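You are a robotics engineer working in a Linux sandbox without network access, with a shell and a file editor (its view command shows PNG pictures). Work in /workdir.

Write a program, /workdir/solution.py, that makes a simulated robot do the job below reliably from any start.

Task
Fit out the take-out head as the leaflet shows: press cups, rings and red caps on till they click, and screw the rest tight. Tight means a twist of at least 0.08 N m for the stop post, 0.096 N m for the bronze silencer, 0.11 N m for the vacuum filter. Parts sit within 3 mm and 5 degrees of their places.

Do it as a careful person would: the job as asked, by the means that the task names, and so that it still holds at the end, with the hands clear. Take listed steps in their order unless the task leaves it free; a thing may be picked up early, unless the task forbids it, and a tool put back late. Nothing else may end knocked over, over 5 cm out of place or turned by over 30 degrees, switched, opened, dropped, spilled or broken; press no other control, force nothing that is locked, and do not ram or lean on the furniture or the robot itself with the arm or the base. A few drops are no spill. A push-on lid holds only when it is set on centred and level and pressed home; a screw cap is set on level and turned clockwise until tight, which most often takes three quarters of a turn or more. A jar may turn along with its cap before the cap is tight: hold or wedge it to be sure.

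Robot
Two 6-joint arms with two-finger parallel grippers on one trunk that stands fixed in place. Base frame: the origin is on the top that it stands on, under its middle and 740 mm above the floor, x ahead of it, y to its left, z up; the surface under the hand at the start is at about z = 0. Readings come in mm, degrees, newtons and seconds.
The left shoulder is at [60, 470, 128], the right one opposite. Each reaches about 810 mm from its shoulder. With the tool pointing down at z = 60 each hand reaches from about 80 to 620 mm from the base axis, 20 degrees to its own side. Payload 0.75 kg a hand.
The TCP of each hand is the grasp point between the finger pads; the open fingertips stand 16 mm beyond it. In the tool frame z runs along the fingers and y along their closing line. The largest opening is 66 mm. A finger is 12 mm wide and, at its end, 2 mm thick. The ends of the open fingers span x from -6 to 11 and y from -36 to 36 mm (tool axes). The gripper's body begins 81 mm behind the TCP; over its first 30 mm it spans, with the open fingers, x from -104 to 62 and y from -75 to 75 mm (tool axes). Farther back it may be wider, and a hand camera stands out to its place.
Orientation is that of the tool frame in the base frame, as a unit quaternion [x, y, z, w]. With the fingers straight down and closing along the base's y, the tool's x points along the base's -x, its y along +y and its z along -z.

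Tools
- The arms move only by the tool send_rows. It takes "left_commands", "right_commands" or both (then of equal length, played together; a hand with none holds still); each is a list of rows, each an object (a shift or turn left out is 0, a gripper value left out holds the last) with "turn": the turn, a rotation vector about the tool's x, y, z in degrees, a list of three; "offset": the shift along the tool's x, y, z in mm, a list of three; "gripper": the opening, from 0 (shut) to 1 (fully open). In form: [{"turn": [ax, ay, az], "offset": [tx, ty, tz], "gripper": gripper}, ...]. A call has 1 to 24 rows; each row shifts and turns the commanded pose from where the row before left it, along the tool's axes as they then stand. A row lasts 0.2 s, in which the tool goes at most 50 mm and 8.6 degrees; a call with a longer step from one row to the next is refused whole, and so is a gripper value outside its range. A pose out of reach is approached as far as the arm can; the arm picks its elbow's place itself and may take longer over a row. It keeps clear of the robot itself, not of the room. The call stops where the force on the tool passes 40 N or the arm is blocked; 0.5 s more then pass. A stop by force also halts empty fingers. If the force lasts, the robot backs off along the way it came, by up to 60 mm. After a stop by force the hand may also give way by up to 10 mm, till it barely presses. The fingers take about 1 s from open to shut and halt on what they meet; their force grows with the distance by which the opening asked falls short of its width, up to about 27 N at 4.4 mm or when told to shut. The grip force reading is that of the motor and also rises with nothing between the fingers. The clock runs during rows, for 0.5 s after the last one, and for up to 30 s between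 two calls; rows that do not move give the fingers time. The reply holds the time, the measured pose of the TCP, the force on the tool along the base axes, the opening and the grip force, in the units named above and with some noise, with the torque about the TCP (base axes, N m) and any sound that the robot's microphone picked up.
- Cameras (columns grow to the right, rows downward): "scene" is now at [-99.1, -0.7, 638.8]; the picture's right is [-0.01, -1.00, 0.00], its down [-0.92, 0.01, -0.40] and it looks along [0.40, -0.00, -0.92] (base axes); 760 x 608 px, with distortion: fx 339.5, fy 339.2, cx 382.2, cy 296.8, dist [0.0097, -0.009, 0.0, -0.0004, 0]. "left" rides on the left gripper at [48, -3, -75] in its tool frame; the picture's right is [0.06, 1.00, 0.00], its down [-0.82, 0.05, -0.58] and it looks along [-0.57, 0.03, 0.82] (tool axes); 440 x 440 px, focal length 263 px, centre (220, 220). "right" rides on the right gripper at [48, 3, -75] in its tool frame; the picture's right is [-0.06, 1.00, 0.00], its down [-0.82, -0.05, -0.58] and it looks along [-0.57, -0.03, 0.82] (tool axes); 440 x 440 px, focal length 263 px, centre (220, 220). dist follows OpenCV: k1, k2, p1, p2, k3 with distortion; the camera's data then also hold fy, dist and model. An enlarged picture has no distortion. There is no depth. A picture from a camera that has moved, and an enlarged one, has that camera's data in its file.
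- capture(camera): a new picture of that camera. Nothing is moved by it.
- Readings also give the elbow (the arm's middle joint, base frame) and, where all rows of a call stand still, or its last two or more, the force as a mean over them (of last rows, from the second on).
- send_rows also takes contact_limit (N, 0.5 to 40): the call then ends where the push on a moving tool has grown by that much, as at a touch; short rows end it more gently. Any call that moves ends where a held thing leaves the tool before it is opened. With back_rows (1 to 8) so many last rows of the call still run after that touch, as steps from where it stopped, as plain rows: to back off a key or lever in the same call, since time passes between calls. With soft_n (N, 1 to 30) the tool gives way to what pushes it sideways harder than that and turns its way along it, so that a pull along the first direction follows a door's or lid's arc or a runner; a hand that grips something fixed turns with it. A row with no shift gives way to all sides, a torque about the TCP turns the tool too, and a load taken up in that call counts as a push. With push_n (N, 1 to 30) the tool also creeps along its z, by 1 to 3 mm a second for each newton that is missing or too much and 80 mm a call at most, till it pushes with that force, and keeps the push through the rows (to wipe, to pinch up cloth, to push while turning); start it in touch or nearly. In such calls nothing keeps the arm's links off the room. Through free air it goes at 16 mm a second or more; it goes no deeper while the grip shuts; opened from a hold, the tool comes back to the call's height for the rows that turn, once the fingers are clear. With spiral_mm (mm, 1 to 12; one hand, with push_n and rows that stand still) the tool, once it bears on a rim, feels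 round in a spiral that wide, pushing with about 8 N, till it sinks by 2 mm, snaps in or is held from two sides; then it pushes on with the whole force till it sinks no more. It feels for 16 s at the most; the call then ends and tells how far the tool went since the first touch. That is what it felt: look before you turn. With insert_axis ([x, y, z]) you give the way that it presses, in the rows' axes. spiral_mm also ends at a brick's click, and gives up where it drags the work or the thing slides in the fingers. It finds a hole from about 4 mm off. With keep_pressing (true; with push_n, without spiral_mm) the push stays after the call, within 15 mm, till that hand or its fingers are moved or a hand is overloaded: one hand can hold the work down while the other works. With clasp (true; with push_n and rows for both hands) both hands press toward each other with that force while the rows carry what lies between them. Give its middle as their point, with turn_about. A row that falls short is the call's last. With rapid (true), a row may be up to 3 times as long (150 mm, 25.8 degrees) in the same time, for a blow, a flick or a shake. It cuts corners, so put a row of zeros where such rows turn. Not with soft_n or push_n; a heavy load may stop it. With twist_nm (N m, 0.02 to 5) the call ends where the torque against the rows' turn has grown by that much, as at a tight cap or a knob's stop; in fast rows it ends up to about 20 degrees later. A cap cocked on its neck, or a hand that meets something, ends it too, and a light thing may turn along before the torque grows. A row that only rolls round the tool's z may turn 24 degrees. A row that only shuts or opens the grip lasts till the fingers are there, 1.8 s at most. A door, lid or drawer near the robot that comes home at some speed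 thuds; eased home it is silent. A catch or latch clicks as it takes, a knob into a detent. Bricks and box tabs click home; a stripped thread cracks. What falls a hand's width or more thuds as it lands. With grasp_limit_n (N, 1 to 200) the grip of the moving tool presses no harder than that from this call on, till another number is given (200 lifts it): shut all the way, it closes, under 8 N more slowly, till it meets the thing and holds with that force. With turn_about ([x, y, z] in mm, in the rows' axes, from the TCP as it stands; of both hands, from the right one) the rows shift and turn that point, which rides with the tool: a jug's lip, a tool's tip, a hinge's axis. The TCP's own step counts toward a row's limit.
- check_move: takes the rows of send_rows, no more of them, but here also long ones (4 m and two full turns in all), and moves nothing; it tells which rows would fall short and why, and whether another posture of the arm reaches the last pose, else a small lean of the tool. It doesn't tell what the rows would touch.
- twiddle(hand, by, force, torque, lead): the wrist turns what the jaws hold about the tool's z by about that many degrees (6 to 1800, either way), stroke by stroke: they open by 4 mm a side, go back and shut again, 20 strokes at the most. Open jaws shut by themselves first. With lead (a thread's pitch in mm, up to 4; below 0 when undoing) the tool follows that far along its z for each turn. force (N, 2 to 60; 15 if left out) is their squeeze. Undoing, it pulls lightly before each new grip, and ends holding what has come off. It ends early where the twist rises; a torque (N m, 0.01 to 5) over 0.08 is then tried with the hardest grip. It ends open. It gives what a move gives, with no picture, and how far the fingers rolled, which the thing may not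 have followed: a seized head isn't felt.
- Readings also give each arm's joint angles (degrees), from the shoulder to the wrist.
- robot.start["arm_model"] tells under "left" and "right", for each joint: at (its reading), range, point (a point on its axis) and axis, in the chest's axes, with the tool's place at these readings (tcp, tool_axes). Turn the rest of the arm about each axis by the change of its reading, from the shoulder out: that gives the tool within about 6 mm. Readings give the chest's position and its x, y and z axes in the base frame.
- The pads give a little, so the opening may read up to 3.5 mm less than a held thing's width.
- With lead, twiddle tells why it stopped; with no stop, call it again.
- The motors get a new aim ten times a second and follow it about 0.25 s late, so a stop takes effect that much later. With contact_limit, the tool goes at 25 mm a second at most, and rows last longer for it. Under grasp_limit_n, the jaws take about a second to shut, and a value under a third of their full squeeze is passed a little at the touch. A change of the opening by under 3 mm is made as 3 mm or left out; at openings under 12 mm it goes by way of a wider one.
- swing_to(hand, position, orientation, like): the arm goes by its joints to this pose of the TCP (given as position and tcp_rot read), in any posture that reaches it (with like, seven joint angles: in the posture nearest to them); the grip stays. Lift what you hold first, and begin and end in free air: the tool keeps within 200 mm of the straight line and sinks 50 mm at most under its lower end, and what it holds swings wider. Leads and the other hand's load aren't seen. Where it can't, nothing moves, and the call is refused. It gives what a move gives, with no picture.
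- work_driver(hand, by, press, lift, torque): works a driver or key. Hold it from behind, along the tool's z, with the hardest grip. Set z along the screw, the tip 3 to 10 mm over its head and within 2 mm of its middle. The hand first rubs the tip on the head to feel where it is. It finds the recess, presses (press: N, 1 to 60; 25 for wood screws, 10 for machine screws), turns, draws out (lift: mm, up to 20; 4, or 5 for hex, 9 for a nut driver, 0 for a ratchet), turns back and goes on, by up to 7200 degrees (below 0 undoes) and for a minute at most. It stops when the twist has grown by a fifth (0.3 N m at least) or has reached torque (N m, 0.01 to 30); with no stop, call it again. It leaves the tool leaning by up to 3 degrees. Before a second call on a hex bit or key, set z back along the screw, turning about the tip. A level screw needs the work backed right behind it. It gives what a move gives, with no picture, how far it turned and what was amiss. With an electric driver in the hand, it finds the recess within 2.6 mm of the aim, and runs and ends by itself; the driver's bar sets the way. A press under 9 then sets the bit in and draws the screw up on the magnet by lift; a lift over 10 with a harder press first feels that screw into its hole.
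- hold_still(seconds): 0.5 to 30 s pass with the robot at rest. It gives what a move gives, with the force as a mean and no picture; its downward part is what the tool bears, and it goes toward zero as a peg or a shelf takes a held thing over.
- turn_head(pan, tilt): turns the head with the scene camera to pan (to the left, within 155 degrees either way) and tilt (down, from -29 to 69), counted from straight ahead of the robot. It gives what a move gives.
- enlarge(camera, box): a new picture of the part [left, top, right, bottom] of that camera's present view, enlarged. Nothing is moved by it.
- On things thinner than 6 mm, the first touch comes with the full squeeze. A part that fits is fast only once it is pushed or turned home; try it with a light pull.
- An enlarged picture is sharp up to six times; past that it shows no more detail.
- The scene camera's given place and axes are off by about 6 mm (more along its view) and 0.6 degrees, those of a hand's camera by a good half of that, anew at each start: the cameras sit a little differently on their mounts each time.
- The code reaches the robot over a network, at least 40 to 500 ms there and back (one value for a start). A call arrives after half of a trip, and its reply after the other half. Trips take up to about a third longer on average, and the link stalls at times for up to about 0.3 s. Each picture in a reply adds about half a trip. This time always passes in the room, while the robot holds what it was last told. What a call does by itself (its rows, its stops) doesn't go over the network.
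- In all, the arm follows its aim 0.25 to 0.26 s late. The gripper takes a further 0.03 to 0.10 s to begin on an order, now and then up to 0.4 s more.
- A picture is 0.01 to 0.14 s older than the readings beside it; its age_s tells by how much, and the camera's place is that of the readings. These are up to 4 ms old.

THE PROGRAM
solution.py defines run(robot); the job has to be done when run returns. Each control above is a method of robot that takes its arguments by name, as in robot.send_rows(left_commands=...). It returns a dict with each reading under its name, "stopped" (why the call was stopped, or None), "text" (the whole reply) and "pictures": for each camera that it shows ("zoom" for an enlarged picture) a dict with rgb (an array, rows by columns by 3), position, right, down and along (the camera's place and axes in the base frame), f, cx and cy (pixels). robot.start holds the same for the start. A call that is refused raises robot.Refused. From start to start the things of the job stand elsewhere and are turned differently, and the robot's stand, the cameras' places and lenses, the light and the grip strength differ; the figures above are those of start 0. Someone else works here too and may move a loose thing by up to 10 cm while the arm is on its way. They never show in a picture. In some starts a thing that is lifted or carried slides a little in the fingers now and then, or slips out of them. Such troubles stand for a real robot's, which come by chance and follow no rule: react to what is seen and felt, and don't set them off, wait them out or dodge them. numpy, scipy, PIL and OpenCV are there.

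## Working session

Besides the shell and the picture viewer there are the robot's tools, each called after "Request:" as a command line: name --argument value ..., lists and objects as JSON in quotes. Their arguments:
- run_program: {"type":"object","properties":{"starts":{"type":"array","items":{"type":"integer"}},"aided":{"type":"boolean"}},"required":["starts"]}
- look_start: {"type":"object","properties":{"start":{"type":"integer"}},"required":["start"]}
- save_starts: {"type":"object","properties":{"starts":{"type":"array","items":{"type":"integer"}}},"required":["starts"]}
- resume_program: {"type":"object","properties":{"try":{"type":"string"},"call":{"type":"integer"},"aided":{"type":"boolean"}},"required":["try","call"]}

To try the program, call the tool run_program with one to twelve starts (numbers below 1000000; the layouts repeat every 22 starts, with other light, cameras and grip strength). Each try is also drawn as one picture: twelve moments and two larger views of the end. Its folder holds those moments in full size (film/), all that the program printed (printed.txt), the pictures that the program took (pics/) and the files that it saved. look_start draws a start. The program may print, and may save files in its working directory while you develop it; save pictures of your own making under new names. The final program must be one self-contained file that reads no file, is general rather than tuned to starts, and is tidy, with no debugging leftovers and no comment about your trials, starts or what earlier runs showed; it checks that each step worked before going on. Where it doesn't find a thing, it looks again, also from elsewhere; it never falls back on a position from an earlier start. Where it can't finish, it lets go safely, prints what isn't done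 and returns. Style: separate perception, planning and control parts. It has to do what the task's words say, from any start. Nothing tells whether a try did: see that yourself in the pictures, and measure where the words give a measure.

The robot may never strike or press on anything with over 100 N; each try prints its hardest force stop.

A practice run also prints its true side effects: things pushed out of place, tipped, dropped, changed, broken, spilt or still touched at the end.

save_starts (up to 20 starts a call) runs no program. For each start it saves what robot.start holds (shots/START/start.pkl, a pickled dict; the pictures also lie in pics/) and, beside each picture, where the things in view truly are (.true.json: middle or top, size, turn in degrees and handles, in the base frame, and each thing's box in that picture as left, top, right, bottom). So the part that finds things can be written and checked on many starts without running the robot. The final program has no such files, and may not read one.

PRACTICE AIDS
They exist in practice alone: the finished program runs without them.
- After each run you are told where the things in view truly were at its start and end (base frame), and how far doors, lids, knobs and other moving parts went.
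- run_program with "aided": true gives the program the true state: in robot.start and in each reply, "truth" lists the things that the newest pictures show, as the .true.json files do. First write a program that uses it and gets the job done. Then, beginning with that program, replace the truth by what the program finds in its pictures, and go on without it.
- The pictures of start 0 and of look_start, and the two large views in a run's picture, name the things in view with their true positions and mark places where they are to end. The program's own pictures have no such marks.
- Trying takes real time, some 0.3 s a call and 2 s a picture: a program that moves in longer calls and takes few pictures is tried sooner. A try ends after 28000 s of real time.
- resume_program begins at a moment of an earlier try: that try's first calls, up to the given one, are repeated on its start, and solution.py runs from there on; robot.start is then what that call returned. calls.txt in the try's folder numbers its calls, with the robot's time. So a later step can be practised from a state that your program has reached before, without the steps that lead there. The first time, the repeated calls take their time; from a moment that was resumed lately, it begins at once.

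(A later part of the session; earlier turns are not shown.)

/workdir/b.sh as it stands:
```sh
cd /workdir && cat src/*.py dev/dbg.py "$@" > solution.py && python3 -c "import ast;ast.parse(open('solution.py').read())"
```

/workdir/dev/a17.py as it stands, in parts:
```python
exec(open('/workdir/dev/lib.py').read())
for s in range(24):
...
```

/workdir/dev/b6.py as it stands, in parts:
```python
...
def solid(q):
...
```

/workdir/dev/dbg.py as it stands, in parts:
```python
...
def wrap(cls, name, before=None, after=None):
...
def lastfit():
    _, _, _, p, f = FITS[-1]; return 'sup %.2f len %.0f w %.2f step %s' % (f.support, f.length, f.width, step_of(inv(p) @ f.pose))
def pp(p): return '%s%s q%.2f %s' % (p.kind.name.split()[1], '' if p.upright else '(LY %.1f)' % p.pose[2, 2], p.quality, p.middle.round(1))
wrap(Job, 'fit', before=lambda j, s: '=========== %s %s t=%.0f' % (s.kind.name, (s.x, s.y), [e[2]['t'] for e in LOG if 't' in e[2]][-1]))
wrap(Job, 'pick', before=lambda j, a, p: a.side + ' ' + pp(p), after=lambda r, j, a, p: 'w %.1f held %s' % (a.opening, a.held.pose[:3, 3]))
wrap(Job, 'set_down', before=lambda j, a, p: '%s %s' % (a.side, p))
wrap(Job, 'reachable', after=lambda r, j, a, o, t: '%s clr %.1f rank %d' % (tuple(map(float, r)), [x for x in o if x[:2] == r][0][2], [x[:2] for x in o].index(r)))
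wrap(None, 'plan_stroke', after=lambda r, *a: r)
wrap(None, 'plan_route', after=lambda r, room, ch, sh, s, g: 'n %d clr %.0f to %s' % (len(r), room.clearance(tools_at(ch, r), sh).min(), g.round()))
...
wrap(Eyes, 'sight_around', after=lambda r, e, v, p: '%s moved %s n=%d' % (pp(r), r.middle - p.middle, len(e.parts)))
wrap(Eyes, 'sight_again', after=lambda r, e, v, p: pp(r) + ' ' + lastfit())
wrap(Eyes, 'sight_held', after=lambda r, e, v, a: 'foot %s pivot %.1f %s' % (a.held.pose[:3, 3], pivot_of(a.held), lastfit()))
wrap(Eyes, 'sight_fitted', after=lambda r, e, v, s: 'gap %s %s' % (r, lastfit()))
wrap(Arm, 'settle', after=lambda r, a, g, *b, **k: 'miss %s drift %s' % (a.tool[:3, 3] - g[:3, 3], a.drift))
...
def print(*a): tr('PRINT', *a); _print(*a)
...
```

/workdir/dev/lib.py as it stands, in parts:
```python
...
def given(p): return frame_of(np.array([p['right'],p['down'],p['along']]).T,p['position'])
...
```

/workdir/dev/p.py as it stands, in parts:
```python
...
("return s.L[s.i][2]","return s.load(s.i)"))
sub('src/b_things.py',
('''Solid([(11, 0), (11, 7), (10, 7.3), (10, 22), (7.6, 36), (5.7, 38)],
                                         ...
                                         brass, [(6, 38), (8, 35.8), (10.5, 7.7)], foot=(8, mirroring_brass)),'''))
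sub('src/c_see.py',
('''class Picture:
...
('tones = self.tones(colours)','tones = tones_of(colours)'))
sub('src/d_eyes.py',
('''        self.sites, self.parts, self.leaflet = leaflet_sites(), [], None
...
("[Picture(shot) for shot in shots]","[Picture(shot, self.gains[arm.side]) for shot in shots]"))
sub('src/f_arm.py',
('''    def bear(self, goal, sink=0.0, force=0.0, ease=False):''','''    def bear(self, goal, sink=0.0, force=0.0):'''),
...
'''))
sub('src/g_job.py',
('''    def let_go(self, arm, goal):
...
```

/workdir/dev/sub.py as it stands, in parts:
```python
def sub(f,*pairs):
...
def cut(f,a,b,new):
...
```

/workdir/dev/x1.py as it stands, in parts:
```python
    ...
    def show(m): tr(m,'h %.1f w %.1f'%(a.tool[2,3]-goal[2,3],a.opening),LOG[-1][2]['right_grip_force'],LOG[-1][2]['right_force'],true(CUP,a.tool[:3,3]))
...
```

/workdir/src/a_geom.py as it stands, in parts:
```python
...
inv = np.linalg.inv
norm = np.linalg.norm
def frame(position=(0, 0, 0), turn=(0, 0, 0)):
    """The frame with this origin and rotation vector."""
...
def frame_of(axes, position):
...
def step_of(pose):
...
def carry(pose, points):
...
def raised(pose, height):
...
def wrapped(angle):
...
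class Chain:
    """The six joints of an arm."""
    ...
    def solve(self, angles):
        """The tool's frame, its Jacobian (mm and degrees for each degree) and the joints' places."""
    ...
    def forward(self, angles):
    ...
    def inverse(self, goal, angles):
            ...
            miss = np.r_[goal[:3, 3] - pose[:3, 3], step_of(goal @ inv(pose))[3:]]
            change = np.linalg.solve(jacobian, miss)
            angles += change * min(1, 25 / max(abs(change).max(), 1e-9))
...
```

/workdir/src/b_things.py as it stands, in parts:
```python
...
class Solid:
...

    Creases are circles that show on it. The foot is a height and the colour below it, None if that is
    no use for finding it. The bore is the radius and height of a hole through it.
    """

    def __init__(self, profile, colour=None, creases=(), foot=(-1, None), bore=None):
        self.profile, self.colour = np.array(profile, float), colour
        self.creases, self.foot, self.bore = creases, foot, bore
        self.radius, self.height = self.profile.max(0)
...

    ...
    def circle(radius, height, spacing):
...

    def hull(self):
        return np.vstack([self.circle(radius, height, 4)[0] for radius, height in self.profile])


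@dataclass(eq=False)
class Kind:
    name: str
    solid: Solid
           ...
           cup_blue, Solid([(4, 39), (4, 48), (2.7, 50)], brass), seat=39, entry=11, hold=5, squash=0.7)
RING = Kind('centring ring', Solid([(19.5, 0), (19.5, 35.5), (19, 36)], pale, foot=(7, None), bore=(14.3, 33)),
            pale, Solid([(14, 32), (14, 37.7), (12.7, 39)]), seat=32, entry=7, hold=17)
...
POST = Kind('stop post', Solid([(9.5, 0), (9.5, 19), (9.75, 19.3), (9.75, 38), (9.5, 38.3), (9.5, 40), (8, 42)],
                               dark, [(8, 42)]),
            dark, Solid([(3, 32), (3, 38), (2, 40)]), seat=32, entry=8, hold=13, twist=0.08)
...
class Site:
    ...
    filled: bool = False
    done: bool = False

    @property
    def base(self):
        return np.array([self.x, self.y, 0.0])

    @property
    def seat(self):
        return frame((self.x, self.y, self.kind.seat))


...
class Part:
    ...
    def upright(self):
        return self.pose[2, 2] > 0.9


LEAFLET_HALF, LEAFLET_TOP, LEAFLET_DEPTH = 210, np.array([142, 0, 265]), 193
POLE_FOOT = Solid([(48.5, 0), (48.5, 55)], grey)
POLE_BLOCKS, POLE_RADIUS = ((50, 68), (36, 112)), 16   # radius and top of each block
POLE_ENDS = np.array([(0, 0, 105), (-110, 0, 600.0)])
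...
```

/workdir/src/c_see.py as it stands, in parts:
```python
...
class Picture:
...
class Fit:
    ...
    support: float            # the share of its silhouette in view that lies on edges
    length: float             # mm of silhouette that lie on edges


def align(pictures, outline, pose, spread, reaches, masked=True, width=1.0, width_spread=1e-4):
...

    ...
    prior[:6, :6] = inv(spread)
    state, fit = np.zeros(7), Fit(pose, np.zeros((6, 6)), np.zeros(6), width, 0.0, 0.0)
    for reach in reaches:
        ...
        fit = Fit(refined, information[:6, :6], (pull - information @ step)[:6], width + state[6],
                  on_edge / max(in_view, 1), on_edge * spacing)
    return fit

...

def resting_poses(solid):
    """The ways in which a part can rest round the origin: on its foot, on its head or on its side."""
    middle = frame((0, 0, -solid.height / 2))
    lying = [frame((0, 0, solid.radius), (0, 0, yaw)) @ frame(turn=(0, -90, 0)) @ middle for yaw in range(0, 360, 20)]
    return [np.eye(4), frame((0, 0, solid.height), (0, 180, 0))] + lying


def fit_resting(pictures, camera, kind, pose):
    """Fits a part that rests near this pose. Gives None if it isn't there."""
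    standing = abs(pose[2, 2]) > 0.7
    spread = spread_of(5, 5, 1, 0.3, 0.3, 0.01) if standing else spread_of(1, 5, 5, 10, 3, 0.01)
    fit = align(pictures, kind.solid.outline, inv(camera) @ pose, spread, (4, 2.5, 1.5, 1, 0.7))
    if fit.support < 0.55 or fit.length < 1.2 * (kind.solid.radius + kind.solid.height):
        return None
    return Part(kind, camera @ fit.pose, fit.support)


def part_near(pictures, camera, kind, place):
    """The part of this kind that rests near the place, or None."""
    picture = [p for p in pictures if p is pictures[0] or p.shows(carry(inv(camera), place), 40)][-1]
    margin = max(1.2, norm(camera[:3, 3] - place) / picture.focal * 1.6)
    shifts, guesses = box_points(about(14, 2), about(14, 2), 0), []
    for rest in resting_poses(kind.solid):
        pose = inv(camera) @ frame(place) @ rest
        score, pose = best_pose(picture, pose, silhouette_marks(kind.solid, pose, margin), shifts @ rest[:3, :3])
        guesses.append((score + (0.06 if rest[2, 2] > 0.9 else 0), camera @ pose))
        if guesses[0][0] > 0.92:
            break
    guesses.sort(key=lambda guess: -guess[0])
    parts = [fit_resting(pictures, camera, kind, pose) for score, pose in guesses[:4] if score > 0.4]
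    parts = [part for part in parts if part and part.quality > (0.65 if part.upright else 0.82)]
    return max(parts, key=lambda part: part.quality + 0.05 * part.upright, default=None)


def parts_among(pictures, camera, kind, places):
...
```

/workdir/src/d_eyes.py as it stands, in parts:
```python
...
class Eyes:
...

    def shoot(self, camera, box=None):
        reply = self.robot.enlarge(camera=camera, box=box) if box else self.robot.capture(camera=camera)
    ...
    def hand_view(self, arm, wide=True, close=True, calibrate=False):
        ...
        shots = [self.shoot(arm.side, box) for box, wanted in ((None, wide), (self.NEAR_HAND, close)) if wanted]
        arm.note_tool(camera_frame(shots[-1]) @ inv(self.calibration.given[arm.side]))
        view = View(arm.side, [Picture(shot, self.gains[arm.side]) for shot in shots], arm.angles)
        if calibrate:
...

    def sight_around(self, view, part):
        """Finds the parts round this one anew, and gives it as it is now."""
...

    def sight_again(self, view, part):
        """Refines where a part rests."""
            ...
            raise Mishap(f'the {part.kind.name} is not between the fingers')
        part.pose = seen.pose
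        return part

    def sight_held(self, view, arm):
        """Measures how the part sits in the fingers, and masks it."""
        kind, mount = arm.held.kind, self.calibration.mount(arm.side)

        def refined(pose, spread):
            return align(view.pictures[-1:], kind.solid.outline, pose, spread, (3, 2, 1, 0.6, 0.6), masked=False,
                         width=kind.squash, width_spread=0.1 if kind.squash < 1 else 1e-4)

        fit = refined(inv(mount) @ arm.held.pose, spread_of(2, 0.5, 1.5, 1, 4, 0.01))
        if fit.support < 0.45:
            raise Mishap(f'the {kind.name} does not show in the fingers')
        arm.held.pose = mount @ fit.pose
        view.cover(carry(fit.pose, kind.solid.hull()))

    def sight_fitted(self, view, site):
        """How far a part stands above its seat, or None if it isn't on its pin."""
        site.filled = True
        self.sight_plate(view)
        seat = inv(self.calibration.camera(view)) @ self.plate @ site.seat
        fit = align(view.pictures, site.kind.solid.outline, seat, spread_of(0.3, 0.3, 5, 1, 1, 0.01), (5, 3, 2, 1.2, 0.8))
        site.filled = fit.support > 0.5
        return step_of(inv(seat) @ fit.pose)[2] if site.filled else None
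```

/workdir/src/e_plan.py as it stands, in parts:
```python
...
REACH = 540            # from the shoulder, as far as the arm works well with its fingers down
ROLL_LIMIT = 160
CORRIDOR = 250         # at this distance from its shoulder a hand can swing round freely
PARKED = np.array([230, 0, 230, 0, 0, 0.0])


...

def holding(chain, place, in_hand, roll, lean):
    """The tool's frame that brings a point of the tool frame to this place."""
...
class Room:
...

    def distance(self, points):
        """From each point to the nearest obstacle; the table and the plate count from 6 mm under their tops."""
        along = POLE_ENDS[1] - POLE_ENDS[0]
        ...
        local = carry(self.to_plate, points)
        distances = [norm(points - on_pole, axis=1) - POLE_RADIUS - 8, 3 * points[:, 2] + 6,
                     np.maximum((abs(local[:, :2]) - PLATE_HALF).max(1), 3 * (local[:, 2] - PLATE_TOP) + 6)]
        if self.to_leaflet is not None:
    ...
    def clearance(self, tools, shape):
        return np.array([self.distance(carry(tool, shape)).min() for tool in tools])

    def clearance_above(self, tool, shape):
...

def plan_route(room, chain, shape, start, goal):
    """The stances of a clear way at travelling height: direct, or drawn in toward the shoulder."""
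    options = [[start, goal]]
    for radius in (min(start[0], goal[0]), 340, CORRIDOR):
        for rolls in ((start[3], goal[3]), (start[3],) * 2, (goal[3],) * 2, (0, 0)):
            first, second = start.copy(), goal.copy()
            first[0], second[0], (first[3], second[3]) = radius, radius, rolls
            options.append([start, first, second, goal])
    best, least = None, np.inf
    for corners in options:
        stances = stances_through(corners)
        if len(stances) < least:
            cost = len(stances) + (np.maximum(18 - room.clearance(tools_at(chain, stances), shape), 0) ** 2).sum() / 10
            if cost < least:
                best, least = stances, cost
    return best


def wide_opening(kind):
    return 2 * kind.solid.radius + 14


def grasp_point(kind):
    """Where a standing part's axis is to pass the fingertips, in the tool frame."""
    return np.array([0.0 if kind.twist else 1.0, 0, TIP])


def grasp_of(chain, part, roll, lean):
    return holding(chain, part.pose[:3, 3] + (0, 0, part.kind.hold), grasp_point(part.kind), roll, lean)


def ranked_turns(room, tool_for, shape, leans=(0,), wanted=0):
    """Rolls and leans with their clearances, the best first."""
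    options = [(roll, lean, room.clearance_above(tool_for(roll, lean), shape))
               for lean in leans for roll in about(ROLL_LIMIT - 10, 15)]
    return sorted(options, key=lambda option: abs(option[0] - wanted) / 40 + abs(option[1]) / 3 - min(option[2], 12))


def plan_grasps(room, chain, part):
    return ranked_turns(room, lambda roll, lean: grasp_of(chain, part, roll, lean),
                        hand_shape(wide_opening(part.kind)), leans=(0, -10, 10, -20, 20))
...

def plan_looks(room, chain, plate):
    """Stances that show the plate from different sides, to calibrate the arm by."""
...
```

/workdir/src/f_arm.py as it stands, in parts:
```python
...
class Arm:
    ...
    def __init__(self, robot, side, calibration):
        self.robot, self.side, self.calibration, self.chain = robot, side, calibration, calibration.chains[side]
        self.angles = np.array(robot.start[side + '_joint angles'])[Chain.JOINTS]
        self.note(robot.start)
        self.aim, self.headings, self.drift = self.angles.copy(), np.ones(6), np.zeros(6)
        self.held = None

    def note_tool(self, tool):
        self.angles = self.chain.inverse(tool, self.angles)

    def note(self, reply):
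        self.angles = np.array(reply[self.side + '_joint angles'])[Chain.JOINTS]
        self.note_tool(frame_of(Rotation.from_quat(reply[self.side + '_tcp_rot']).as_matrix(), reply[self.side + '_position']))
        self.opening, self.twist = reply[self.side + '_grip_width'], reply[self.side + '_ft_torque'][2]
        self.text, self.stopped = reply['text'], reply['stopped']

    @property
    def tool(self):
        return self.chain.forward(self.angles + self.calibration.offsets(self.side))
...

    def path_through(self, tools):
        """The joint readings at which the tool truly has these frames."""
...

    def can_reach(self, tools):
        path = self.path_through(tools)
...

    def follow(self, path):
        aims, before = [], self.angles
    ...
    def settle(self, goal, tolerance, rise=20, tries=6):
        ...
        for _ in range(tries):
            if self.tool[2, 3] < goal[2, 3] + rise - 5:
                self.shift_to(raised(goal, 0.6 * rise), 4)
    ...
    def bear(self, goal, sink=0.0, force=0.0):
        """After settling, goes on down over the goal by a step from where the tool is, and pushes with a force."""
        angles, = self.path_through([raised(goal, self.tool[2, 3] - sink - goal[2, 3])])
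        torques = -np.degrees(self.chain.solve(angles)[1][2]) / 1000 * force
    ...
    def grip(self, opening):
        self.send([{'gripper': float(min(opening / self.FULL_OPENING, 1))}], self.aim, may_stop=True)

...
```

```bash
cd /workdir && cp -r src src_021 && cat dev/sub.py && python3 - <<'E'
import sys; sys.path.insert(0,'dev')
s=open('src/e_plan.py').read()
head=s[:s.index('def plan_route(')]
looks=s[s.index('def plan_looks('):]
head=head.replace("""ROLL_LIMIT = 160
""","""ROLL_LIMIT = 160
LEANS = (-55, 40)      # as far as the hand can lean at the table, with the camera's side down and with the motor's
SLIGHT = 22            # a part that is slanted this much in the fingers can still be put on its pin
""")
head=head.replace('''def holding(chain, place''','''def levelled(stance, most=SLIGHT):
    return np.r_[stance[:5], np.clip(stance[5], -most, most)]


def distance_from(chain, point):
    return norm(point[:2] - chain.shoulder[:2])


def holding(chain, place''')
head=head.replace('''    def distance(self, points):
        """From each point to the nearest obstacle; the table and the plate count from 6 mm under their tops."""''','''    def distance(self, points):
        """From each point to the nearest obstacle on the table; the plate's top counts as 6 mm of room."""''')
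head=head.replace('''POLE_RADIUS - 8, 3 * points[:, 2] + 6,
''','''POLE_RADIUS - 8,
''')
head=head.replace('''        return np.array([self.distance(carry(tool, shape)).min() for tool in tools])
''','''        placed = [carry(tool, shape) for tool in tools]
        return np.array([min(self.distance(points).min(), 3 * points[:, 2].min() + 6) for points in placed])
''')
body='''def plan_route(room, chain, shape, start, goal):
    """The stances of a clear way at travelling height: direct, or drawn in toward the shoulder."""
    options = [[]]
    for radius in (min(start[0], goal[0]), 340, CORRIDOR):
        for rolls in ((start[3], goal[3]), (start[3],) * 2, (goal[3],) * 2, (0, 0)):
            first, second = levelled(start), levelled(goal)
            first[0], second[0], (first[3], second[3]) = radius, radius, rolls
            options.append([first, second])
    best, least = None, np.inf
    for corners in options:
        stances = stances_through([start, levelled(start), *corners, levelled(goal), goal])
        if len(stances) < least:
            cost = len(stances) + (np.maximum(18 - room.clearance(tools_at(chain, stances), shape), 0) ** 2).sum() / 10
            if cost < least:
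                best, least = stances, cost
    return best


@dataclass
class Approach:
    """A way for a hand to come straight down on something."""
    chain: Chain
    tool: np.ndarray
    roll: float
    clearance: float
    cost: float
    lean: float = 0.0
    place: np.ndarray = None


def approach(room, chain, shape, tool, roll, effort=0.0, **details):
    """Rates a way down. A hand that leans far does so best to its side."""
    clearance = room.clearance_above(tool, shape)
    handy = 90 if tool[2, 2] > -np.cos(np.radians(SLIGHT + 2)) else 0
    return Approach(chain, tool, roll, clearance, effort + abs(abs(roll) - handy) / 40 - min(clearance, 12), **details)


def cheapest_first(approaches):
    return sorted(approaches, key=lambda way: way.cost)


def wide_opening(kind):
    return 2 * kind.solid.radius + 14


def pivot_of(held):
    """By how much a held part is turned about the closing line of the fingers."""
    return np.degrees(np.arctan2(held.pose[0, 2], -held.pose[2, 2]))


def held_by(tool, part):
    """The part in the frame of a tool that has closed on it."""
    held = Part(part.kind, inv(tool) @ part.pose)
    return Part(part.kind, frame(held.pose[:3, 3] * (1, 0, 1), (0, 180 - pivot_of(held), 0)))


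def roll_across(chain, part, near):
    """The roll nearest to the given one at which the fingers close across a lying part."""
    along = np.degrees(np.arctan2(part.pose[1, 2], part.pose[0, 2])) - stance_over(chain, part.middle)[1]
    return near + wrapped(2 * (along - near)) / 2


def grasp_of(chain, part, roll, lean):
    kind = part.kind
    if part.upright and abs(lean) <= SLIGHT:
        return holding(chain, part.pose[:3, 3] + (0, 0, kind.hold), (0 if kind.twist else 1, 0, TIP), roll, lean)
    in_hand = (3.5, 0, TIP - np.clip(kind.solid.radius - 5, 3, 10))
    return holding(chain, part.middle, in_hand, roll_across(chain, part, roll) if part.lying else roll, lean)


def resting_tilt(pivot):
    """The tilt nearest to upright with which a held part can be put down, if need be falling the last few degrees."""
    return next(tilt for tilt in (0, 90, -90, 180) if LEANS[0] - 10 <= wrapped(pivot + tilt) <= LEANS[1] + 10)


def lean_for(pivot, tilt):
    """The lean that gives a held part this tilt, and the degrees that are missing."""
    wanted = wrapped(pivot + tilt)
    lean = np.clip(wanted, *LEANS)
    return lean, abs(wanted - lean)


def effort_of(held):
    """What it takes to get a part that is held like this onto its pin."""
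    pivot = pivot_of(held)
    if abs(pivot) <= SLIGHT:
        return abs(pivot) / 3
    tilt = resting_tilt(pivot)
    return 16 + 8 * abs(tilt) / 90 + lean_for(pivot, tilt)[1] / 4


def plan_grasps(room, chain, part, leans=(0, -10, 10, -20, 20, -30, 30, -40, 40, -50)):
    rolls = [roll_across(chain, part, near) for near in (-90, 90)] if part.lying else about(ROLL_LIMIT - 10, 15)
    shape, ways = hand_shape(wide_opening(part.kind)), []
    for lean in leans:
        for roll in rolls:
            tool = grasp_of(chain, part, roll, lean)
            if abs(roll) < ROLL_LIMIT:
                ways.append(approach(room, chain, shape, tool, roll, effort_of(held_by(tool, part)) + abs(lean) / 25, lean=lean))
    return cheapest_first(ways)


def resting_at(chain, kind, place, roll, tilt):
    """The part that rests on this place with this tilt toward the way that the roll gives."""
    height = kind.solid.radius if abs(tilt) == 90 else kind.solid.height / 2
    middle = frame(place + (0, 0, height), (0, 0, stance_over(chain, place)[1] + roll)) @ frame(turn=(0, tilt, 0))
    return Part(kind, middle @ frame((0, 0, -kind.solid.height / 2)))


def depositing(chain, held, place, roll, tilt):
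    """The tool's frame that brings the held part to rest on this place."""
    lean, missing = lean_for(pivot_of(held), tilt)
    middle = resting_at(chain, held.kind, place, roll, tilt).middle
    return holding(chain, middle + (0, 0, held.kind.solid.radius * np.sin(np.radians(missing))), held.middle, roll, lean)


def free_places(room, plate, chains, kind, roomy):
    """A dozen places, each with a cost, that are free and within good reach of these arms."""
    places = box_points(np.arange(60, 450, 12), about(430, 12), 0)
    if not roomy:
        places = np.vstack([places, carry(plate, box_points(about(40, 4), about(124, 4), PLATE_TOP))])
    space = np.minimum(room.distance(places + (0, 0, 8)) - kind.solid.radius + 6 * (places[:, 2] > 0),
                       room.distance(places * (1, 1, 0) + (0, 0, 170)) - 70)
    reaches = np.array([norm(places[:, :2] - chain.shoulder[:2], axis=1) for chain in chains])
    strain = np.maximum(reaches - (420 if roomy else REACH - 30), 250 - reaches).max(0)
    costs = np.maximum(strain, 0) / 3 + 8 * (places[:, 2] > 0) - (np.minimum(space, 100) / 3 if roomy else np.minimum(space, 20))
    found = []
    for _ in range(12):
        index = costs.argmin()
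        found.append((places[index], costs[index]))
        costs[norm(places - places[index], axis=1) < 25] = np.inf
    return found


def plan_deposits(room, plate, chain, held, taker):
    """Ways to put a held part down, as upright as can be, where the taker's arm gets a good grasp of it."""
    kind, pivot = held.kind, pivot_of(held)
    tilt, shape, ways = resting_tilt(pivot), hand_shape(wide_opening(kind)), []
    for place, cost in free_places(room, plate, (chain, taker), kind, abs(pivot) > SLIGHT):
        here = [approach(room, chain, shape, depositing(chain, held, place, roll, tilt), roll, cost / 2, place=place)
                for roll in ((-90, 90) if tilt else about(ROLL_LIMIT - 10, 15))]
        for way in cheapest_first(here)[:3]:
            part = resting_at(chain, kind, place, way.roll, tilt)
            way.cost += plan_grasps(room, taker, part, (-50, 40) if tilt else (0,))[0].cost
            ways.append(way)
    return cheapest_first(ways)


def seating(chain, held, seat, roll):
    """The tool's frame that stands the held part upright in this seat."""
    return holding(chain, seat, held.pose[:3, 3], roll, pivot_of(held) if abs(pivot_of(held)) > 2 else 0)


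def plan_seatings(room, chain, kind, tool_for):
    shape = hand_shape(wide_opening(kind))
    return cheapest_first(approach(room, chain, shape, tool_for(roll), roll) for roll in about(ROLL_LIMIT - 10, 15))


def plan_stroke(room, chain, kind, seat):
    """The rolls between which the hand can turn freely on a screwed part, the higher first."""
    rolls = about(ROLL_LIMIT - 10, 10)
    tools = [grasp_of(chain, Part(kind, frame(seat)), roll, 0) for roll in rolls]
    shape = hand_shape(wide_opening(kind))
    clearances = np.minimum([room.clearance_above(tool, shape[shape[:, 2] < -60]) - 12 for tool in tools],
                            room.clearance(tools, shape))
    spans = [(high, low) for high in range(len(rolls)) for low in range(high - 5)]
    high, low = max(spans, key=lambda span: 4 * min(clearances[span[1]:span[0] + 1].min(), 5) + span[0] - span[1])
    return rolls[high], rolls[low]


'''
sweep='''

def plan_sweep(room, chain):
    """Stances from which a hand's camera shows the table within the arm's reach, piece by piece."""
    inward = -np.sign(chain.shoulder[1])
    stances = [np.array([radius, inward * azimuth, 210, 0, 0, 0.0])
               for radius, azimuths in ((420, range(10, 111, 25)), (230, range(110, -11, -40))) for azimuth in azimuths]
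    return [stance for stance in stances if room.clearance(tools_at(chain, stance), hand_shape(66))[0] > 25]
'''
open('src/e_plan.py','w').write(head+body+looks.rstrip('\n')+'\n'+sweep)
E
```

```text
def sub(f,*pairs):
    s=open('/workdir/'+f).read()
    for a,b in pairs:
        assert s.count(a)==1,(f,s.count(a),a)
        s=s.replace(a,b)
    open('/workdir/'+f,'w').write(s)
def cut(f,a,b,new):
    s=open('/workdir/'+f).read(); i=s.index(a); j=s.index(b,i) if b else len(s)
    open('/workdir/'+f,'w').write(s[:i]+new+s[j:])
```

```bash
cd /workdir && python3 - <<'E'
import sys; sys.path.insert(0,'dev')
from sub import sub,cut
sub('src/a_geom.py',("change = np.linalg.solve(jacobian, miss)","change = np.linalg.solve(jacobian.T @ jacobian + 1e-5 * np.eye(6), jacobian.T @ miss)"))
sub('src/b_things.py',
 ("""The bore is the radius and height of a hole through it.
""","""The bore is the radius and height of a hole through it. The groove is the
    height of a dark line round it, which tells its ends apart.
"""),
 ("foot=(-1, None), bore=None):","foot=(-1, None), bore=None, groove=None):"),
 ("self.creases, self.foot, self.bore = creases, foot, bore","self.creases, self.foot, self.bore, self.groove = creases, foot, bore, groove"),
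 ("bore=(14.3, 33)),","bore=(14.3, 33), groove=6),"),
 ("dark, [(8, 42)]),","dark, [(8, 42), (9.5, 40)]),"),
 ("""        return self.pose[2, 2] > 0.9
""","""        return self.pose[2, 2] > 0.9

    @property
    def lying(self):
        return abs(self.pose[2, 2]) < 0.7
"""),
 ("""    def hull(self):
        return np.vstack([self.circle(radius, height, 4)[0] for radius, height in self.profile])
""","""    def hull(self):
        return np.vstack([self.circle(radius, height, 4)[0] for radius, height in self.profile])

    def turned(self, angle):
        \"\"\"The step that turns the body about y through its middle.\"\"\"
        return frame((0, 0, self.height / 2), (0, angle, 0)) @ frame((0, 0, -self.height / 2))
"""))
sub('src/c_see.py',
 ("""    length: float             # mm of silhouette that lie on edges
""","""    length: float             # mm of silhouette that lie on edges
    match: float              # mm of all its outline that lie on edges, counted by how closely
"""),
 ("np.zeros(6), width, 0.0, 0.0)","np.zeros(6), width, 0.0, 0.0, 0.0)"),
 ("""                  on_edge / max(in_view, 1), on_edge * spacing)""","""                  on_edge / max(in_view, 1), on_edge * spacing, spacing * (weights * noise ** 2).sum() * 4 / spacing)"""),
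 ("spacing * (weights * noise ** 2).sum() * 4 / spacing)","4 * (weights * noise ** 2).sum())"))
cut('src/c_see.py','def resting_poses(','def part_near(','''def resting_poses(solid):
    """The ways in which a part can rest round the origin: on its foot, on its side or on its head."""
    lying = [frame((0, 0, solid.radius - solid.height / 2), (0, 0, yaw)) @ solid.turned(90) for yaw in range(0, 360, 20)]
    return [np.eye(4)] + lying + ([] if solid.groove else [solid.turned(180)])


def groove_depth(pictures, solid, pose):
    """How much darker a body with this pose in the camera's frame is at its groove than next to it."""
    eye = inv(pose)[:3, 3]
    angles = np.arctan2(eye[1], eye[0]) + np.radians(about(30, 5))
    arc = np.c_[solid.radius * np.cos(angles), solid.radius * np.sin(angles), 0 * angles + solid.groove]
    points = carry(pose, np.array([arc + (0, 0, shift) for shift in (-2.5, 0, 2.5)]))
    picture = sharpest(pictures, points[1].mean(0), 15)
    below, at, above = picture.read(picture.colours, picture.project(points)).mean(2)
    return max(np.median(1 - (at + 1) / (np.minimum(below, above) + 1)), 0)


def sharpest(pictures, point, margin):
    return [picture for picture in pictures if picture is pictures[0] or picture.shows(point, margin)][-1]


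def fit_resting(pictures, camera, kind, pose):
    """Fits a part that rests near this pose. Gives None if it isn't there."""
    solid = kind.solid
    spread = spread_of(1, 5, 5, 10, 3, 0.01) if Part(kind, pose).lying else spread_of(5, 5, 1, 0.3, 0.3, 0.01)
    fit = align(pictures, solid.outline, inv(camera) @ pose, spread, (4, 2.5, 1.5, 1, 0.7))
    if fit.support < 0.55 or fit.length < 1.2 * (solid.radius + solid.height):
        return None
    other_way = fit.pose @ solid.turned(180)
    flipped = solid.groove and groove_depth(pictures, solid, other_way) > groove_depth(pictures, solid, fit.pose) + 0.1
    return Part(kind, camera @ (other_way if flipped else fit.pose), fit.support)


''')
sub('src/c_see.py',("    picture = [p for p in pictures if p is pictures[0] or p.shows(carry(inv(camera), place), 40)][-1]\n","    picture = sharpest(pictures, carry(inv(camera), place), 40)\n"))
sub('src/d_eyes.py',("        arm.note_tool(camera_frame(shots[-1]) @ inv(self.calibration.given[arm.side]))\n",""),
("""    def shoot(self""","""    def seat(self, site):
        return carry(self.plate, site.seat[:3, 3])

    def loose(self, kind):
        return [part for part in self.parts if part.kind is kind]

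    def shoot(self"""))
cut('src/d_eyes.py','    def sight_around(','    def sight_again(','''    def sight_parts(self, view, middle, span):
        """Finds the parts round this point anew, and gives them."""
        seen = self.find_parts(view, middle * (1, 1, 0) + box_points(about(span, 4), about(span, 4), 0))
        self.parts = seen + [old for old in self.parts
                             if all(norm(old.middle - new.middle) > 1.5 * new.kind.solid.radius for new in seen)]
        return seen

    def sight_around(self, view, part):
        """Finds this part and its neighbours anew, and gives it as it is now."""
        self.parts.remove(part)
        same = [new for new in self.sight_parts(view, part.middle, 80)
                if new.kind is part.kind and norm(new.middle - part.middle) < 20]
        if not same:
            raise Mishap(f'the {part.kind.name} is not where it was')
        return min(same, key=lambda new: norm(new.middle - part.middle))

''')
cut('src/d_eyes.py','    def sight_held(',None,'''    def sight_held(self, view, arm):
        """Measures how the part sits in the fingers, where it may have slid, and masks it. Tells whether it shows."""
        kind, mount = arm.held.kind, self.calibration.mount(arm.side)
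        known = inv(mount) @ arm.held.pose

        def refined(pose):
            return align(view.pictures[-1:], kind.solid.outline, pose, spread_of(2, 0.5, 1.5, 1, 4, 0.01), (3, 2, 1, 0.6, 0.6),
                         masked=False, width=kind.squash, width_spread=0.1 if kind.squash < 1 else 1e-4)

        def merit(fit):
            return fit.match * (1 - 0.015 * norm(step_of(inv(known) @ fit.pose) * (1, 1, 1, 0.4, 0.4, 0)))

        for slides in (box_points(0, 0, (0, 4)), box_points(about(5, 5), 0, np.arange(-4, 17, 4))):
            fit = max((refined(inv(mount) @ frame(slide) @ arm.held.pose @ kind.solid.turned(turn))
                       for slide in slides for turn in about(slides[:, 2].max() + 4, 8)), key=merit)
            fit = refined(fit.pose)
            if fit.support > 0.5:
                arm.held.pose = mount @ fit.pose
                view.cover(carry(fit.pose, kind.solid.hull()))
                return True
        return False

    def sight_fitted(self, view, site):
        """How far a part stands above its seat."""
        self.sight_plate(view)
        seat = inv(self.calibration.camera(view)) @ self.plate @ site.seat
        fit = max((align(view.pictures, site.kind.solid.outline, seat @ frame((0, 0, gap)), spread_of(0.4, 0.4, 3, 1.5, 1.5, 0.01),
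                         (4, 3, 2, 1.2, 0.8)) for gap in (0, 5, 10)), key=lambda fit: fit.match)
        if fit.support < 0.5:
            site.filled = False
            raise Mishap(f'the {site.kind.name} is not on its pin')
        return step_of(inv(seat) @ fit.pose)[2]
''')
sub('src/e_plan.py',('''def resting_at(''','''def plan_picks(room, chains, part, seat):
    """Grasps by either arm; one that reaches the seat as well saves passing the part over."""
    ways = []
    for chain in chains:
        distance = distance_from(chain, part.middle)
        for way in plan_grasps(room, chain, part) if distance < REACH + 130 else ():
            way.cost += distance / 200 + max(distance - REACH, 0) / 2 + 10 * (distance_from(chain, seat) > REACH)
            ways.append(way)
    return cheapest_first(ways)


def resting_at('''),
("""    middle = frame(place + (0, 0, height), (0, 0, stance_over(chain, place)[1] + roll)) @ frame(turn=(0, tilt, 0))
    return Part(kind, middle @ frame((0, 0, -kind.solid.height / 2)))
""","""    foot = place + (0, 0, height - kind.solid.height / 2)
    return Part(kind, frame(foot, (0, 0, stance_over(chain, place)[1] + roll)) @ kind.solid.turned(tilt))
"""),
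('''def seating(chain''','''def is_centred(held):
    """Whether the part's axis is the one that the hand rolls about."""
    return abs(pivot_of(held)) <= SQUARE and abs(held.pose[0, 3]) < 1.6


def seating(chain'''),
("abs(pivot_of(held)) > 2 else 0","abs(pivot_of(held)) > SQUARE else 0"),
("CORRIDOR = 250","SQUARE = 2.5           # and one that is slanted no more than this counts as straight\nCORRIDOR = 250"))
sub('src/f_arm.py',
("""        self.angles = np.array(robot.start[side + '_joint angles'])[Chain.JOINTS]
        self.note(robot.start)
        self.aim, self.headings, self.drift = self.angles.copy(), np.ones(6), np.zeros(6)
        self.held = None

    def note_tool(self, tool):
        self.angles = self.chain.inverse(tool, self.angles)

    def note(self, reply):
        self.angles = np.array(reply[self.side + '_joint angles'])[Chain.JOINTS]
        self.note_tool(frame_of(Rotation.from_quat(reply[self.side + '_tcp_rot']).as_matrix(), reply[self.side + '_position']))
""","""        self.held, self.shut, self.clicked = None, False, False
        self.note(robot.start)
        self.aim, self.headings = self.angles.copy(), np.ones(6)
        self.drift, self.resting_lag = np.zeros(6), np.zeros(6)

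    def note(self, reply):
        tool = frame_of(Rotation.from_quat(reply[self.side + '_tcp_rot']).as_matrix(), reply[self.side + '_position'])
        self.angles = self.chain.inverse(tool, np.array(reply[self.side + '_joint angles'])[Chain.JOINTS])
"""),
("""        self.text, self.stopped = reply['text'], reply['stopped']
""","""        self.text, self.stopped = reply['text'], reply['stopped']
        self.clicked |= any(line.startswith('heard') and ('snap' in line or 'click' in line) for line in self.text.split('\\n'))
"""),
("""    def path_through(""","""    @property
    def holds(self):
        return self.held is not None and self.opening > 0.8 * self.held.kind.solid.radius

    def height_over(self, goal):
        return self.tool[2, 3] - goal[2, 3]

    def path_through("""),
("""        self.send([{'gripper': float(min""","""        self.shut = opening == 0
        self.send([{'gripper': float(min"""),
("raised(goal, self.tool[2, 3] - sink - goal[2, 3])","raised(goal, self.height_over(goal) - sink)"),
("if self.tool[2, 3] < goal[2, 3] + rise - 5:","if self.height_over(goal) < rise - 5:"))
cut('src/f_arm.py','    def can_reach(','    def follow(','''    def can_descend(self, tool, margin):
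        """Whether the arm can come straight down to this frame, and stray by the margin on the way."""
        stance = stance_of(self.chain, tool)
        high = np.r_[stance[:2], max(stance[2], TRAVEL_HEIGHT), stance[3:]]
        inward = [np.r_[CORRIDOR, azimuth, 200, 0, 0, 0] for azimuth in (self.stance[1], stance[1])]
        strays = [frame((margin * x, margin * y, z)) @ tool for z in (35, 0) for x, y in ((1, 0), (0, 1), (-1, 0), (0, -1))]
        tools = [*tools_at(self.chain, [*inward, levelled(high, 0), high]), *strays]
        path, offsets = np.array(self.path_through(tools)), self.calibration.offsets(self.side)
        if (any(norm((self.chain.forward(angles + offsets) - goal)[:3, 3]) > 1 for angles, goal in zip(path, tools))
                or (path < self.chain.limits[:, 0] + 1).any() or (path > self.chain.limits[:, 1] - 1).any()
                or abs(path[:, 3]).max() > 100 or path[:, 4].min() < 8):
            return False
        rows = self.rows_to(path, longest=900, sharpest=60)
        return 'fall short' not in self.robot.check_move(**{self.side + '_commands': rows[:24]})['text']

''')
cut('src/f_arm.py','\n    @property\n    def clicked',None,'')
E
cat > src/g_job.py <<'E'


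class Job:
    ATTEMPTS = 7

    def __init__(self, robot):
        self.robot, self.eyes = robot, Eyes(robot)
        self.calibration = self.eyes.calibration
        self.arms = [Arm(robot, side, self.calibration) for side in SIDES]

    # Getting about

    def travel(self, arm, goal):
        """Takes a hand to this stance, or to travelling height above it, with the other hand out of the way."""
        if goal is not PARKED:
            self.make_room_for(arm)
        arm.rise_to(TRAVEL_HEIGHT)
        goal = np.r_[goal[:2], max(goal[2], TRAVEL_HEIGHT), goal[3:]]
        arm.glide(plan_route(Room(self.eyes), arm.chain, arm.shape, arm.stance, goal))

    def park(self, arm):
        if abs(arm.stance - PARKED)[:3].max() > 20:
            self.travel(arm, PARKED)

    def make_room_for(self, arm):
        for other in self.arms:
            if other is not arm:
                self.park(other)

    def hover(self, arm, tool):
        self.travel(arm, stance_of(arm.chain, tool))
        arm.settle(tool, 4, tries=3)

    def reachable(self, ways):
        """The first of these ways down that its arm can go, with room to spare if there is one like that."""
        for margin, clearance in ((8, 2), (0, -1)):
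            for way in ways:
                if way.clearance > clearance:
                    arm, = (arm for arm in self.arms if arm.chain is way.chain)
                    self.make_room_for(arm)
                    if arm.can_descend(way.tool, margin):
                        return arm, way
        raise Mishap('there is no clear way for a hand')

    def nearest_arm(self, point):
        return min(self.arms, key=lambda arm: distance_from(arm.chain, point))

    # Looking about

    def survey(self):
        for arm in self.arms:
            self.park(arm)
        self.eyes.survey()

    def search(self, kind):
        """Looks over the table with the hands' cameras for a part that the scene camera doesn't show."""
        for arm in self.arms:
            arm.grip(Arm.FULL_OPENING)
            for stance in plan_sweep(Room(self.eyes), arm.chain):
                self.travel(arm, stance)
                self.eyes.sight_parts(self.eyes.hand_view(arm, close=False), carry(arm.tool, (-30, 0, 0)), 140)
                if self.eyes.loose(kind):
                    return
        raise Mishap(f'no loose {kind.name} is to be seen')

    def prepare(self):
        """Clears the view, then calibrates each arm on the plate."""
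        for arm in self.arms:
            start = arm.stance
            arm.glide(stances_through([start, np.r_[CORRIDOR, start[1:]], PARKED]))
        self.eyes.survey()
        for arm in self.arms:
            good = 0
            for stance in plan_looks(Room(self.eyes), arm.chain, self.eyes.plate):
                self.travel(arm, stance)
                arm.settle(tools_at(arm.chain, stance)[0], 25, tries=1)
                good += self.eyes.sight_plate(self.eyes.hand_view(arm, calibrate=not good), lost=not good)
            if good < 2:
                raise Mishap(f'the {arm.side} camera does not find the plate')
        self.calibration.loosen(0)
        self.survey()

    # Handling a loose part

    def pick(self, part, seat):
        """Picks the part up with the arm that is best placed for it and for its seat. Gives that arm."""
        kind = part.kind
        for _ in range(4):
            arm, way = self.reachable(plan_picks(Room(self.eyes, without=part), [arm.chain for arm in self.arms], part, seat))
            arm.grip(wide_opening(kind))
            self.hover(arm, raised(way.tool, 30) @ frame((0, 0, -30)))
            axis, part = part.pose[:3, 2], self.eyes.sight_around(self.eyes.hand_view(arm, close=False), part)
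            grasp = grasp_of(arm.chain, part, way.roll, way.lean)
            if (norm(step_of(inv(way.tool) @ grasp)) < 15 and axis @ part.pose[:3, 2] > 0.9
                    and Room(self.eyes, without=part).clearance_above(grasp, arm.shape) > min(way.clearance - 2, 4)):
                break
        else:
            raise Mishap(f'there is no sure grasp of the {kind.name}')
        for _ in range(2):
            arm.settle(grasp, 1, rise=30, tries=4)
            self.eyes.sight_again(self.eyes.hand_view(arm, wide=False), part)
            grasp = grasp_of(arm.chain, part, way.roll, way.lean)
            if norm((grasp - arm.tool)[:3, 3]) < (1.4 if kind.twist else 2.2):
                break
        arm.grip(0)
        arm.held = held_by(arm.tool, part)
        if not arm.holds:
            raise Mishap(f'the fingers missed the {kind.name}')
        self.eyes.parts.remove(part)
        arm.rise_to(TRAVEL_HEIGHT)
        self.check_hold(arm)
        return arm

    def check_hold(self, arm):
        if not arm.holds:
            raise Mishap(f'the {arm.held.kind.name} has slipped out of the fingers')

    def let_go(self, arm, kind):
        arm.ease()
        arm.held = None
        arm.grip(2 * kind.solid.radius + 10)

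    def lower(self, arm, goal, depth=0.0):
        """Lets the tool sink without force till it rests on something or is at this height over the goal."""
        for _ in range(24):
            height = arm.height_over(goal)
            if height < depth + 0.3 or arm.clicked:
                break
            arm.bear(goal, sink=min(2.5 if height < 15 else 5, height - depth + 0.5))
            if arm.height_over(goal) > height - 0.5:
                break

    def set_down(self, arm, taker):
        """Puts the held part on a free place, as upright as can be, for the taker to pick up. Gives the part."""
        kind, tilt = arm.held.kind, resting_tilt(pivot_of(arm.held))
        _, way = self.reachable(plan_deposits(Room(self.eyes), self.eyes.plate, arm.chain, arm.held, taker.chain))
        self.hover(arm, raised(way.tool, 45))
        self.check_hold(arm)
        seen = self.eyes.sight_held(self.eyes.hand_view(arm, wide=False), arm)
        goal = depositing(arm.chain, arm.held, way.place, way.roll, tilt)
        arm.settle(raised(goal, 5 if seen else 16), 2)
        arm.clicked = False
        self.lower(arm, goal, -4)
        self.let_go(arm, kind)
        self.eyes.parts.append(resting_at(arm.chain, kind, way.place, way.roll, tilt))
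        arm.rise_to(TRAVEL_HEIGHT)
        return self.eyes.parts[-1]

    def fetch(self, site):
        """Gives an arm that holds a part for this site foot down, after standing it up or passing it over."""
        if not self.eyes.loose(site.kind):
            self.survey()
        if not self.eyes.loose(site.kind):
            self.search(site.kind)
        seat = self.eyes.seat(site)
        parts = sorted(self.eyes.loose(site.kind), key=lambda part: (not part.upright, norm(part.middle - seat)))
        part = parts[site.attempts // 2 % len(parts)]
        for _ in range(5):
            arm = self.pick(part, seat)
            slanted = abs(pivot_of(arm.held)) > SLIGHT + 3
            if not slanted and distance_from(arm.chain, seat) <= REACH:
                return arm
            part = self.set_down(arm, arm if slanted else self.nearest_arm(seat))
        raise Mishap(f'the {site.kind.name} does not get to where it is needed')

    # Working at a site

    def best_roll(self, arm, site, tool_for):
        return self.reachable(plan_seatings(Room(self.eyes, without=site), arm.chain, site.kind, tool_for))[1].roll

    def seating_roll(self, arm, site):
        return self.best_roll(arm, site, lambda roll: seating(arm.chain, arm.held, self.eyes.seat(site), roll))

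    def look_at_held(self, arm, view):
        self.check_hold(arm)
        if not self.eyes.sight_held(view, arm) or abs(pivot_of(arm.held)) > SLIGHT + 8:
            raise Mishap(f'the {arm.held.kind.name} does not sit well in the fingers')

    def line_up(self, arm, site, roll):
        """Brings the held part just over its pin. Gives the tool's frame for the part in its seat."""
        kind = site.kind
        above = (CUP.seat + CUP.solid.height - RING.seat if kind is RING else kind.entry) + 1.5

        def goal():
            return seating(arm.chain, arm.held, self.eyes.seat(site), roll)

        self.hover(arm, raised(goal(), max(kind.entry + 35, above + 20)))
        view = self.eyes.hand_view(arm)
        self.look_at_held(arm, view)
        self.calibration.loosen(2, arm.side)
        if not self.eyes.sight_plate(view):
            raise Mishap('the plate is not where it was')
        for _ in range(3):
            aimed = goal()
            arm.settle(raised(aimed, above), 0.6)
            self.look_at_held(arm, self.eyes.hand_view(arm, wide=False))
            if norm((goal() - aimed)[:2, 3]) < 0.7:
                break
        arm.clicked = False
        return goal()

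    def gap_at(self, arm, site):
        self.calibration.loosen(3, arm.side)
        return self.eyes.sight_fitted(self.eyes.hand_view(arm), site)

    def come_back(self, arm, site, opening, goal, above=0.0):
        """Brings the fingers to a part that sits on its pin; the goal gives their frame for the part in its seat."""
        arm.grip(opening)
        self.hover(arm, raised(goal(), 45))
        gap = self.gap_at(arm, site)
        arm.settle(raised(goal(), gap + above), 0.6)
        arm.clicked = False

    def press(self, arm, goal, jam=np.inf):
        """Pushes harder and harder till the part clicks home. Gives up early if it stays above the jam's height."""
        self.lower(arm, goal)
        for force in range(2, 25, 2):
            if arm.clicked or arm.stopped or arm.height_over(goal) < -4 or (force > 10 and arm.height_over(goal) > jam):
                break
            arm.bear(goal, sink=1, force=force)
        return arm.clicked or arm.height_over(goal) < jam

    def press_on(self, arm, site):
        roll = self.seating_roll(arm, site)
        for jam in (site.kind.entry - 4, site.kind.entry - 4, np.inf):
            if self.press(arm, self.line_up(arm, site, roll), jam):
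                break
        site.filled = True
        self.let_go(arm, site.kind)
        return arm.clicked

    def press_again(self, arm, site):
        """Pushes with the fingertips on top of a part that sits on its pin."""
        solid = site.kind.solid

        def tool_for(roll):
            return holding(arm.chain, self.eyes.seat(site) + (0, 0, solid.height), (3.5, 0, TIP), roll, 0)

        roll = self.best_roll(arm, site, tool_for)
        self.come_back(arm, site, 2 * solid.radius - 5.5 if solid.bore else 3, lambda: tool_for(roll), above=3)
        self.press(arm, tool_for(roll))
        arm.ease()
        return True

    def stroke_at(self, arm, site):
        return plan_stroke(Room(self.eyes, without=site), arm.chain, site.kind, self.eyes.seat(site))

    def screw_on(self, arm, site):
        stroke, centred = self.stroke_at(arm, site), is_centred(arm.held)
        goal = self.line_up(arm, site, stroke[0] if centred else self.seating_roll(arm, site))
        self.lower(arm, goal)
        arm.bear(goal, sink=1, force=2)
        centred, arm.held, site.filled = centred and is_centred(arm.held), None, True
        if centred:
            return self.tighten(arm, site.kind, *stroke)
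        self.let_go(arm, site.kind)
        return self.screw_again(arm, site)

    def screw_again(self, arm, site):
        """Takes hold squarely of a part that sits on its pin, and tightens it."""
        stroke = self.stroke_at(arm, site)

        def goal():
            return grasp_of(arm.chain, Part(site.kind, frame(self.eyes.seat(site))), stroke[0], 0)

        self.come_back(arm, site, wide_opening(site.kind), goal)
        arm.grip(0)
        arm.bear(goal(), sink=1, force=2)
        return self.tighten(arm, site.kind, *stroke)

    def tighten(self, arm, kind, first, last):
        """Screws stroke by stroke till the twist rises, then in small steps. Tells whether it got tight."""
        twist = 0
        for stroke in range(int(1700 // (first - last)) + 1):
            if stroke:
                arm.grip(2 * kind.solid.radius + 9)
                arm.roll(arm.stance[3] - first)
                arm.grip(0)
            arm.roll(arm.stance[3] - last, twist_nm=kind.twist + 0.01)
            if arm.stopped:
                for _ in range(6):
                    arm.roll(5)
                    twist = max(twist, arm.twist)
                    if twist > 1.6 * kind.twist + 0.08:
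                        break
                break
            if not stroke:
                arm.ease()
        arm.grip(2 * kind.solid.radius + 10)
        return twist > kind.twist + 0.08

    # The whole job

    def fit(self, site):
        screwed = site.kind.twist > 0
        if site.filled:
            arm = self.nearest_arm(self.eyes.seat(site))
            home = (self.screw_again if screwed else self.press_again)(arm, site)
        else:
            arm = self.fetch(site)
            home = (self.screw_on if screwed else self.press_on)(arm, site)
        arm.rise_to(arm.tool[2, 3] + 45)
        site.done = self.gap_at(arm, site) < (2.5 if arm.clicked else 1.5) and home
        if not site.done:
            raise Mishap(f'the {site.kind.name} is not home')

    def stand_down(self):
        """Puts down whatever a hand still holds, and takes both out of the way."""
        for arm in self.arms:
            if arm.holds:
                self.set_down(arm, arm)
            arm.held = None
            if arm.shut:
                arm.grip(arm.opening + 10)
        for arm in self.arms:
            self.park(arm)

    def persist(self, step, *arguments):
        """Tries a step till it works, taking stock anew after each mishap."""
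        for attempt in range(self.ATTEMPTS):
            try:
                if attempt:
                    self.stand_down()
                    self.eyes.survey()
                return step(*arguments)
            except (Mishap, self.robot.Refused) as mishap:
                print(f'Setback: {mishap}')
        raise Mishap('no attempt is left')

    def do(self):
        self.persist(self.prepare)
        for site in self.eyes.sites:
            self.persist(self.fit, site)


def run(robot):
    job = Job(robot)
    for step in (job.do, job.stand_down):
        try:
            step()
        except (Mishap, robot.Refused) as trouble:
            print(f'Stopped: {trouble}')
    missing = [site.kind.name for site in job.eyes.sites if not site.done]
    print('Not done: ' + ', '.join(missing) if missing else 'The take-out head is fitted out.')
E
python3 - <<'E'
import sys; sys.path.insert(0,'/workdir/dev')
from sub import sub,cut
sub('src/b_things.py',("    done: bool = False\n","    done: bool = False\n    attempts: int = 0\n"))
sub('src/g_job.py',("        part = parts[site.attempts // 2 % len(parts)]\n","        part = parts[site.attempts // 2 % len(parts)]\n        site.attempts += 1\n"))
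sub('src/d_eyes.py',("        part.pose = seen.pose\n        return part\n","        part.pose = seen.pose\n"))
cut('dev/dbg.py',"wrap(Job, 'pick'","wrap(None, 'plan_stroke'","""wrap(Job, 'pick', before=lambda j, p, s: pp(p), after=lambda a, j, p, s: '%s w %.1f held %s pivot %.0f' % (a.side, a.opening, a.held.pose[:3, 3], pivot_of(a.held)))
wrap(Job, 'set_down', before=lambda j, a, t: '%s for %s' % (a.side, t.side), after=lambda r, *a: pp(r))
wrap(Job, 'reachable', after=lambda r, j, o: '%s roll %.0f lean %.0f place %s clr %.1f cost %.1f rank %d' % (r[0].side, r[1].roll, r[1].lean, r[1].place, r[1].clearance, r[1].cost, [x is r[1] for x in o].index(True)))
for _n in ('press_again', 'screw_again', 'search'): wrap(Job, _n, before=lambda *a: '')
""")
sub('dev/dbg.py',("after=lambda r, e, v, p: pp(r) + ' ' + lastfit())","after=lambda r, e, v, p: pp(p) + ' ' + lastfit())"),
("'foot %s pivot %.1f %s' % (a.held.pose[:3, 3], pivot_of(a.held), lastfit())","'%s foot %s pivot %.1f %s' % (r, a.held.pose[:3, 3], pivot_of(a.held), lastfit())"),
("'gap %s %s' % (r,","'gap %.2f %s' % (r,"),("'sup %.2f len %.0f w","'sup %.2f len %.0f m %.0f w"),("f.support, f.length, f.width","f.support, f.length, f.match, f.width"))
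E
./b.sh && cat dev/a17.py
```

```text
exec(open('/workdir/dev/lib.py').read())
for s in range(24):
    class Rb: start=pickle.load(open(f'shots/{s}/start.pkl','rb'))
    E=Eyes(Rb); C=E.calibration; p=dict(Rb.start['pictures']['scene']); K=np.array([[p['f'],0,p['cx']-.5],[0,p['fy'],p['cy']-.5],[0,0,1]]); K2=K.copy(); K2[1,1]=p['f']
    p['rgb']=cv2.undistort(p['rgb'],K,p['dist'],None,K2); v=View('scene',[Picture(p,E.gains['scene'])]); T=json.load(open(f'shots/{s}/pics/000_scene.true.json'))['things']; t=time.time()
    try: E.find_plate(v)
    except Mishap as e: print(s,e); continue
    E.find_leaflet(v); parts=E.find_parts(v,box_points(np.arange(-70, 600, 6), about(570, 6), 0))
    tp=[x for x in T if 'plate' in x['name']][0]; tl=[x for x in T if 'leaf' in x['name']]
    out='%d plate %s sup %.2f'%(s,C.state[30:]-[*tp['centre'][:2],tp['yaw']+90],C.pending[-1][1].support)
    if E.leaflet is None: out+=' NO LEAFLET'
    else: out+=' leaf %s'%(np.r_[carry(E.leaflet,(97,0,0))[:2],step_of(E.leaflet)[5]]-([*tl[0]['centre'][:2],tl[0]['yaw']+90] if tl else 0)).round()
    used=set(); miss=[]
    for x in T:
        c=[q for q in parts if q.kind.name==x['name'] and norm(q.middle[:2]-x['centre'][:2])<22]
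        if c: used.add(id(c[0])); miss+=[] if c[0].upright else ['LY '+x['name']]
        elif x is not tp and 'leaf' not in x['name']: miss.append(x['name'])
    print(out,'n',len(parts),'miss',miss,'extra',[(q.kind.name,q.middle.round(),q.upright,round(q.quality,2)) for q in parts if id(q) not in used],'%.1fs'%(time.time()-t))
```

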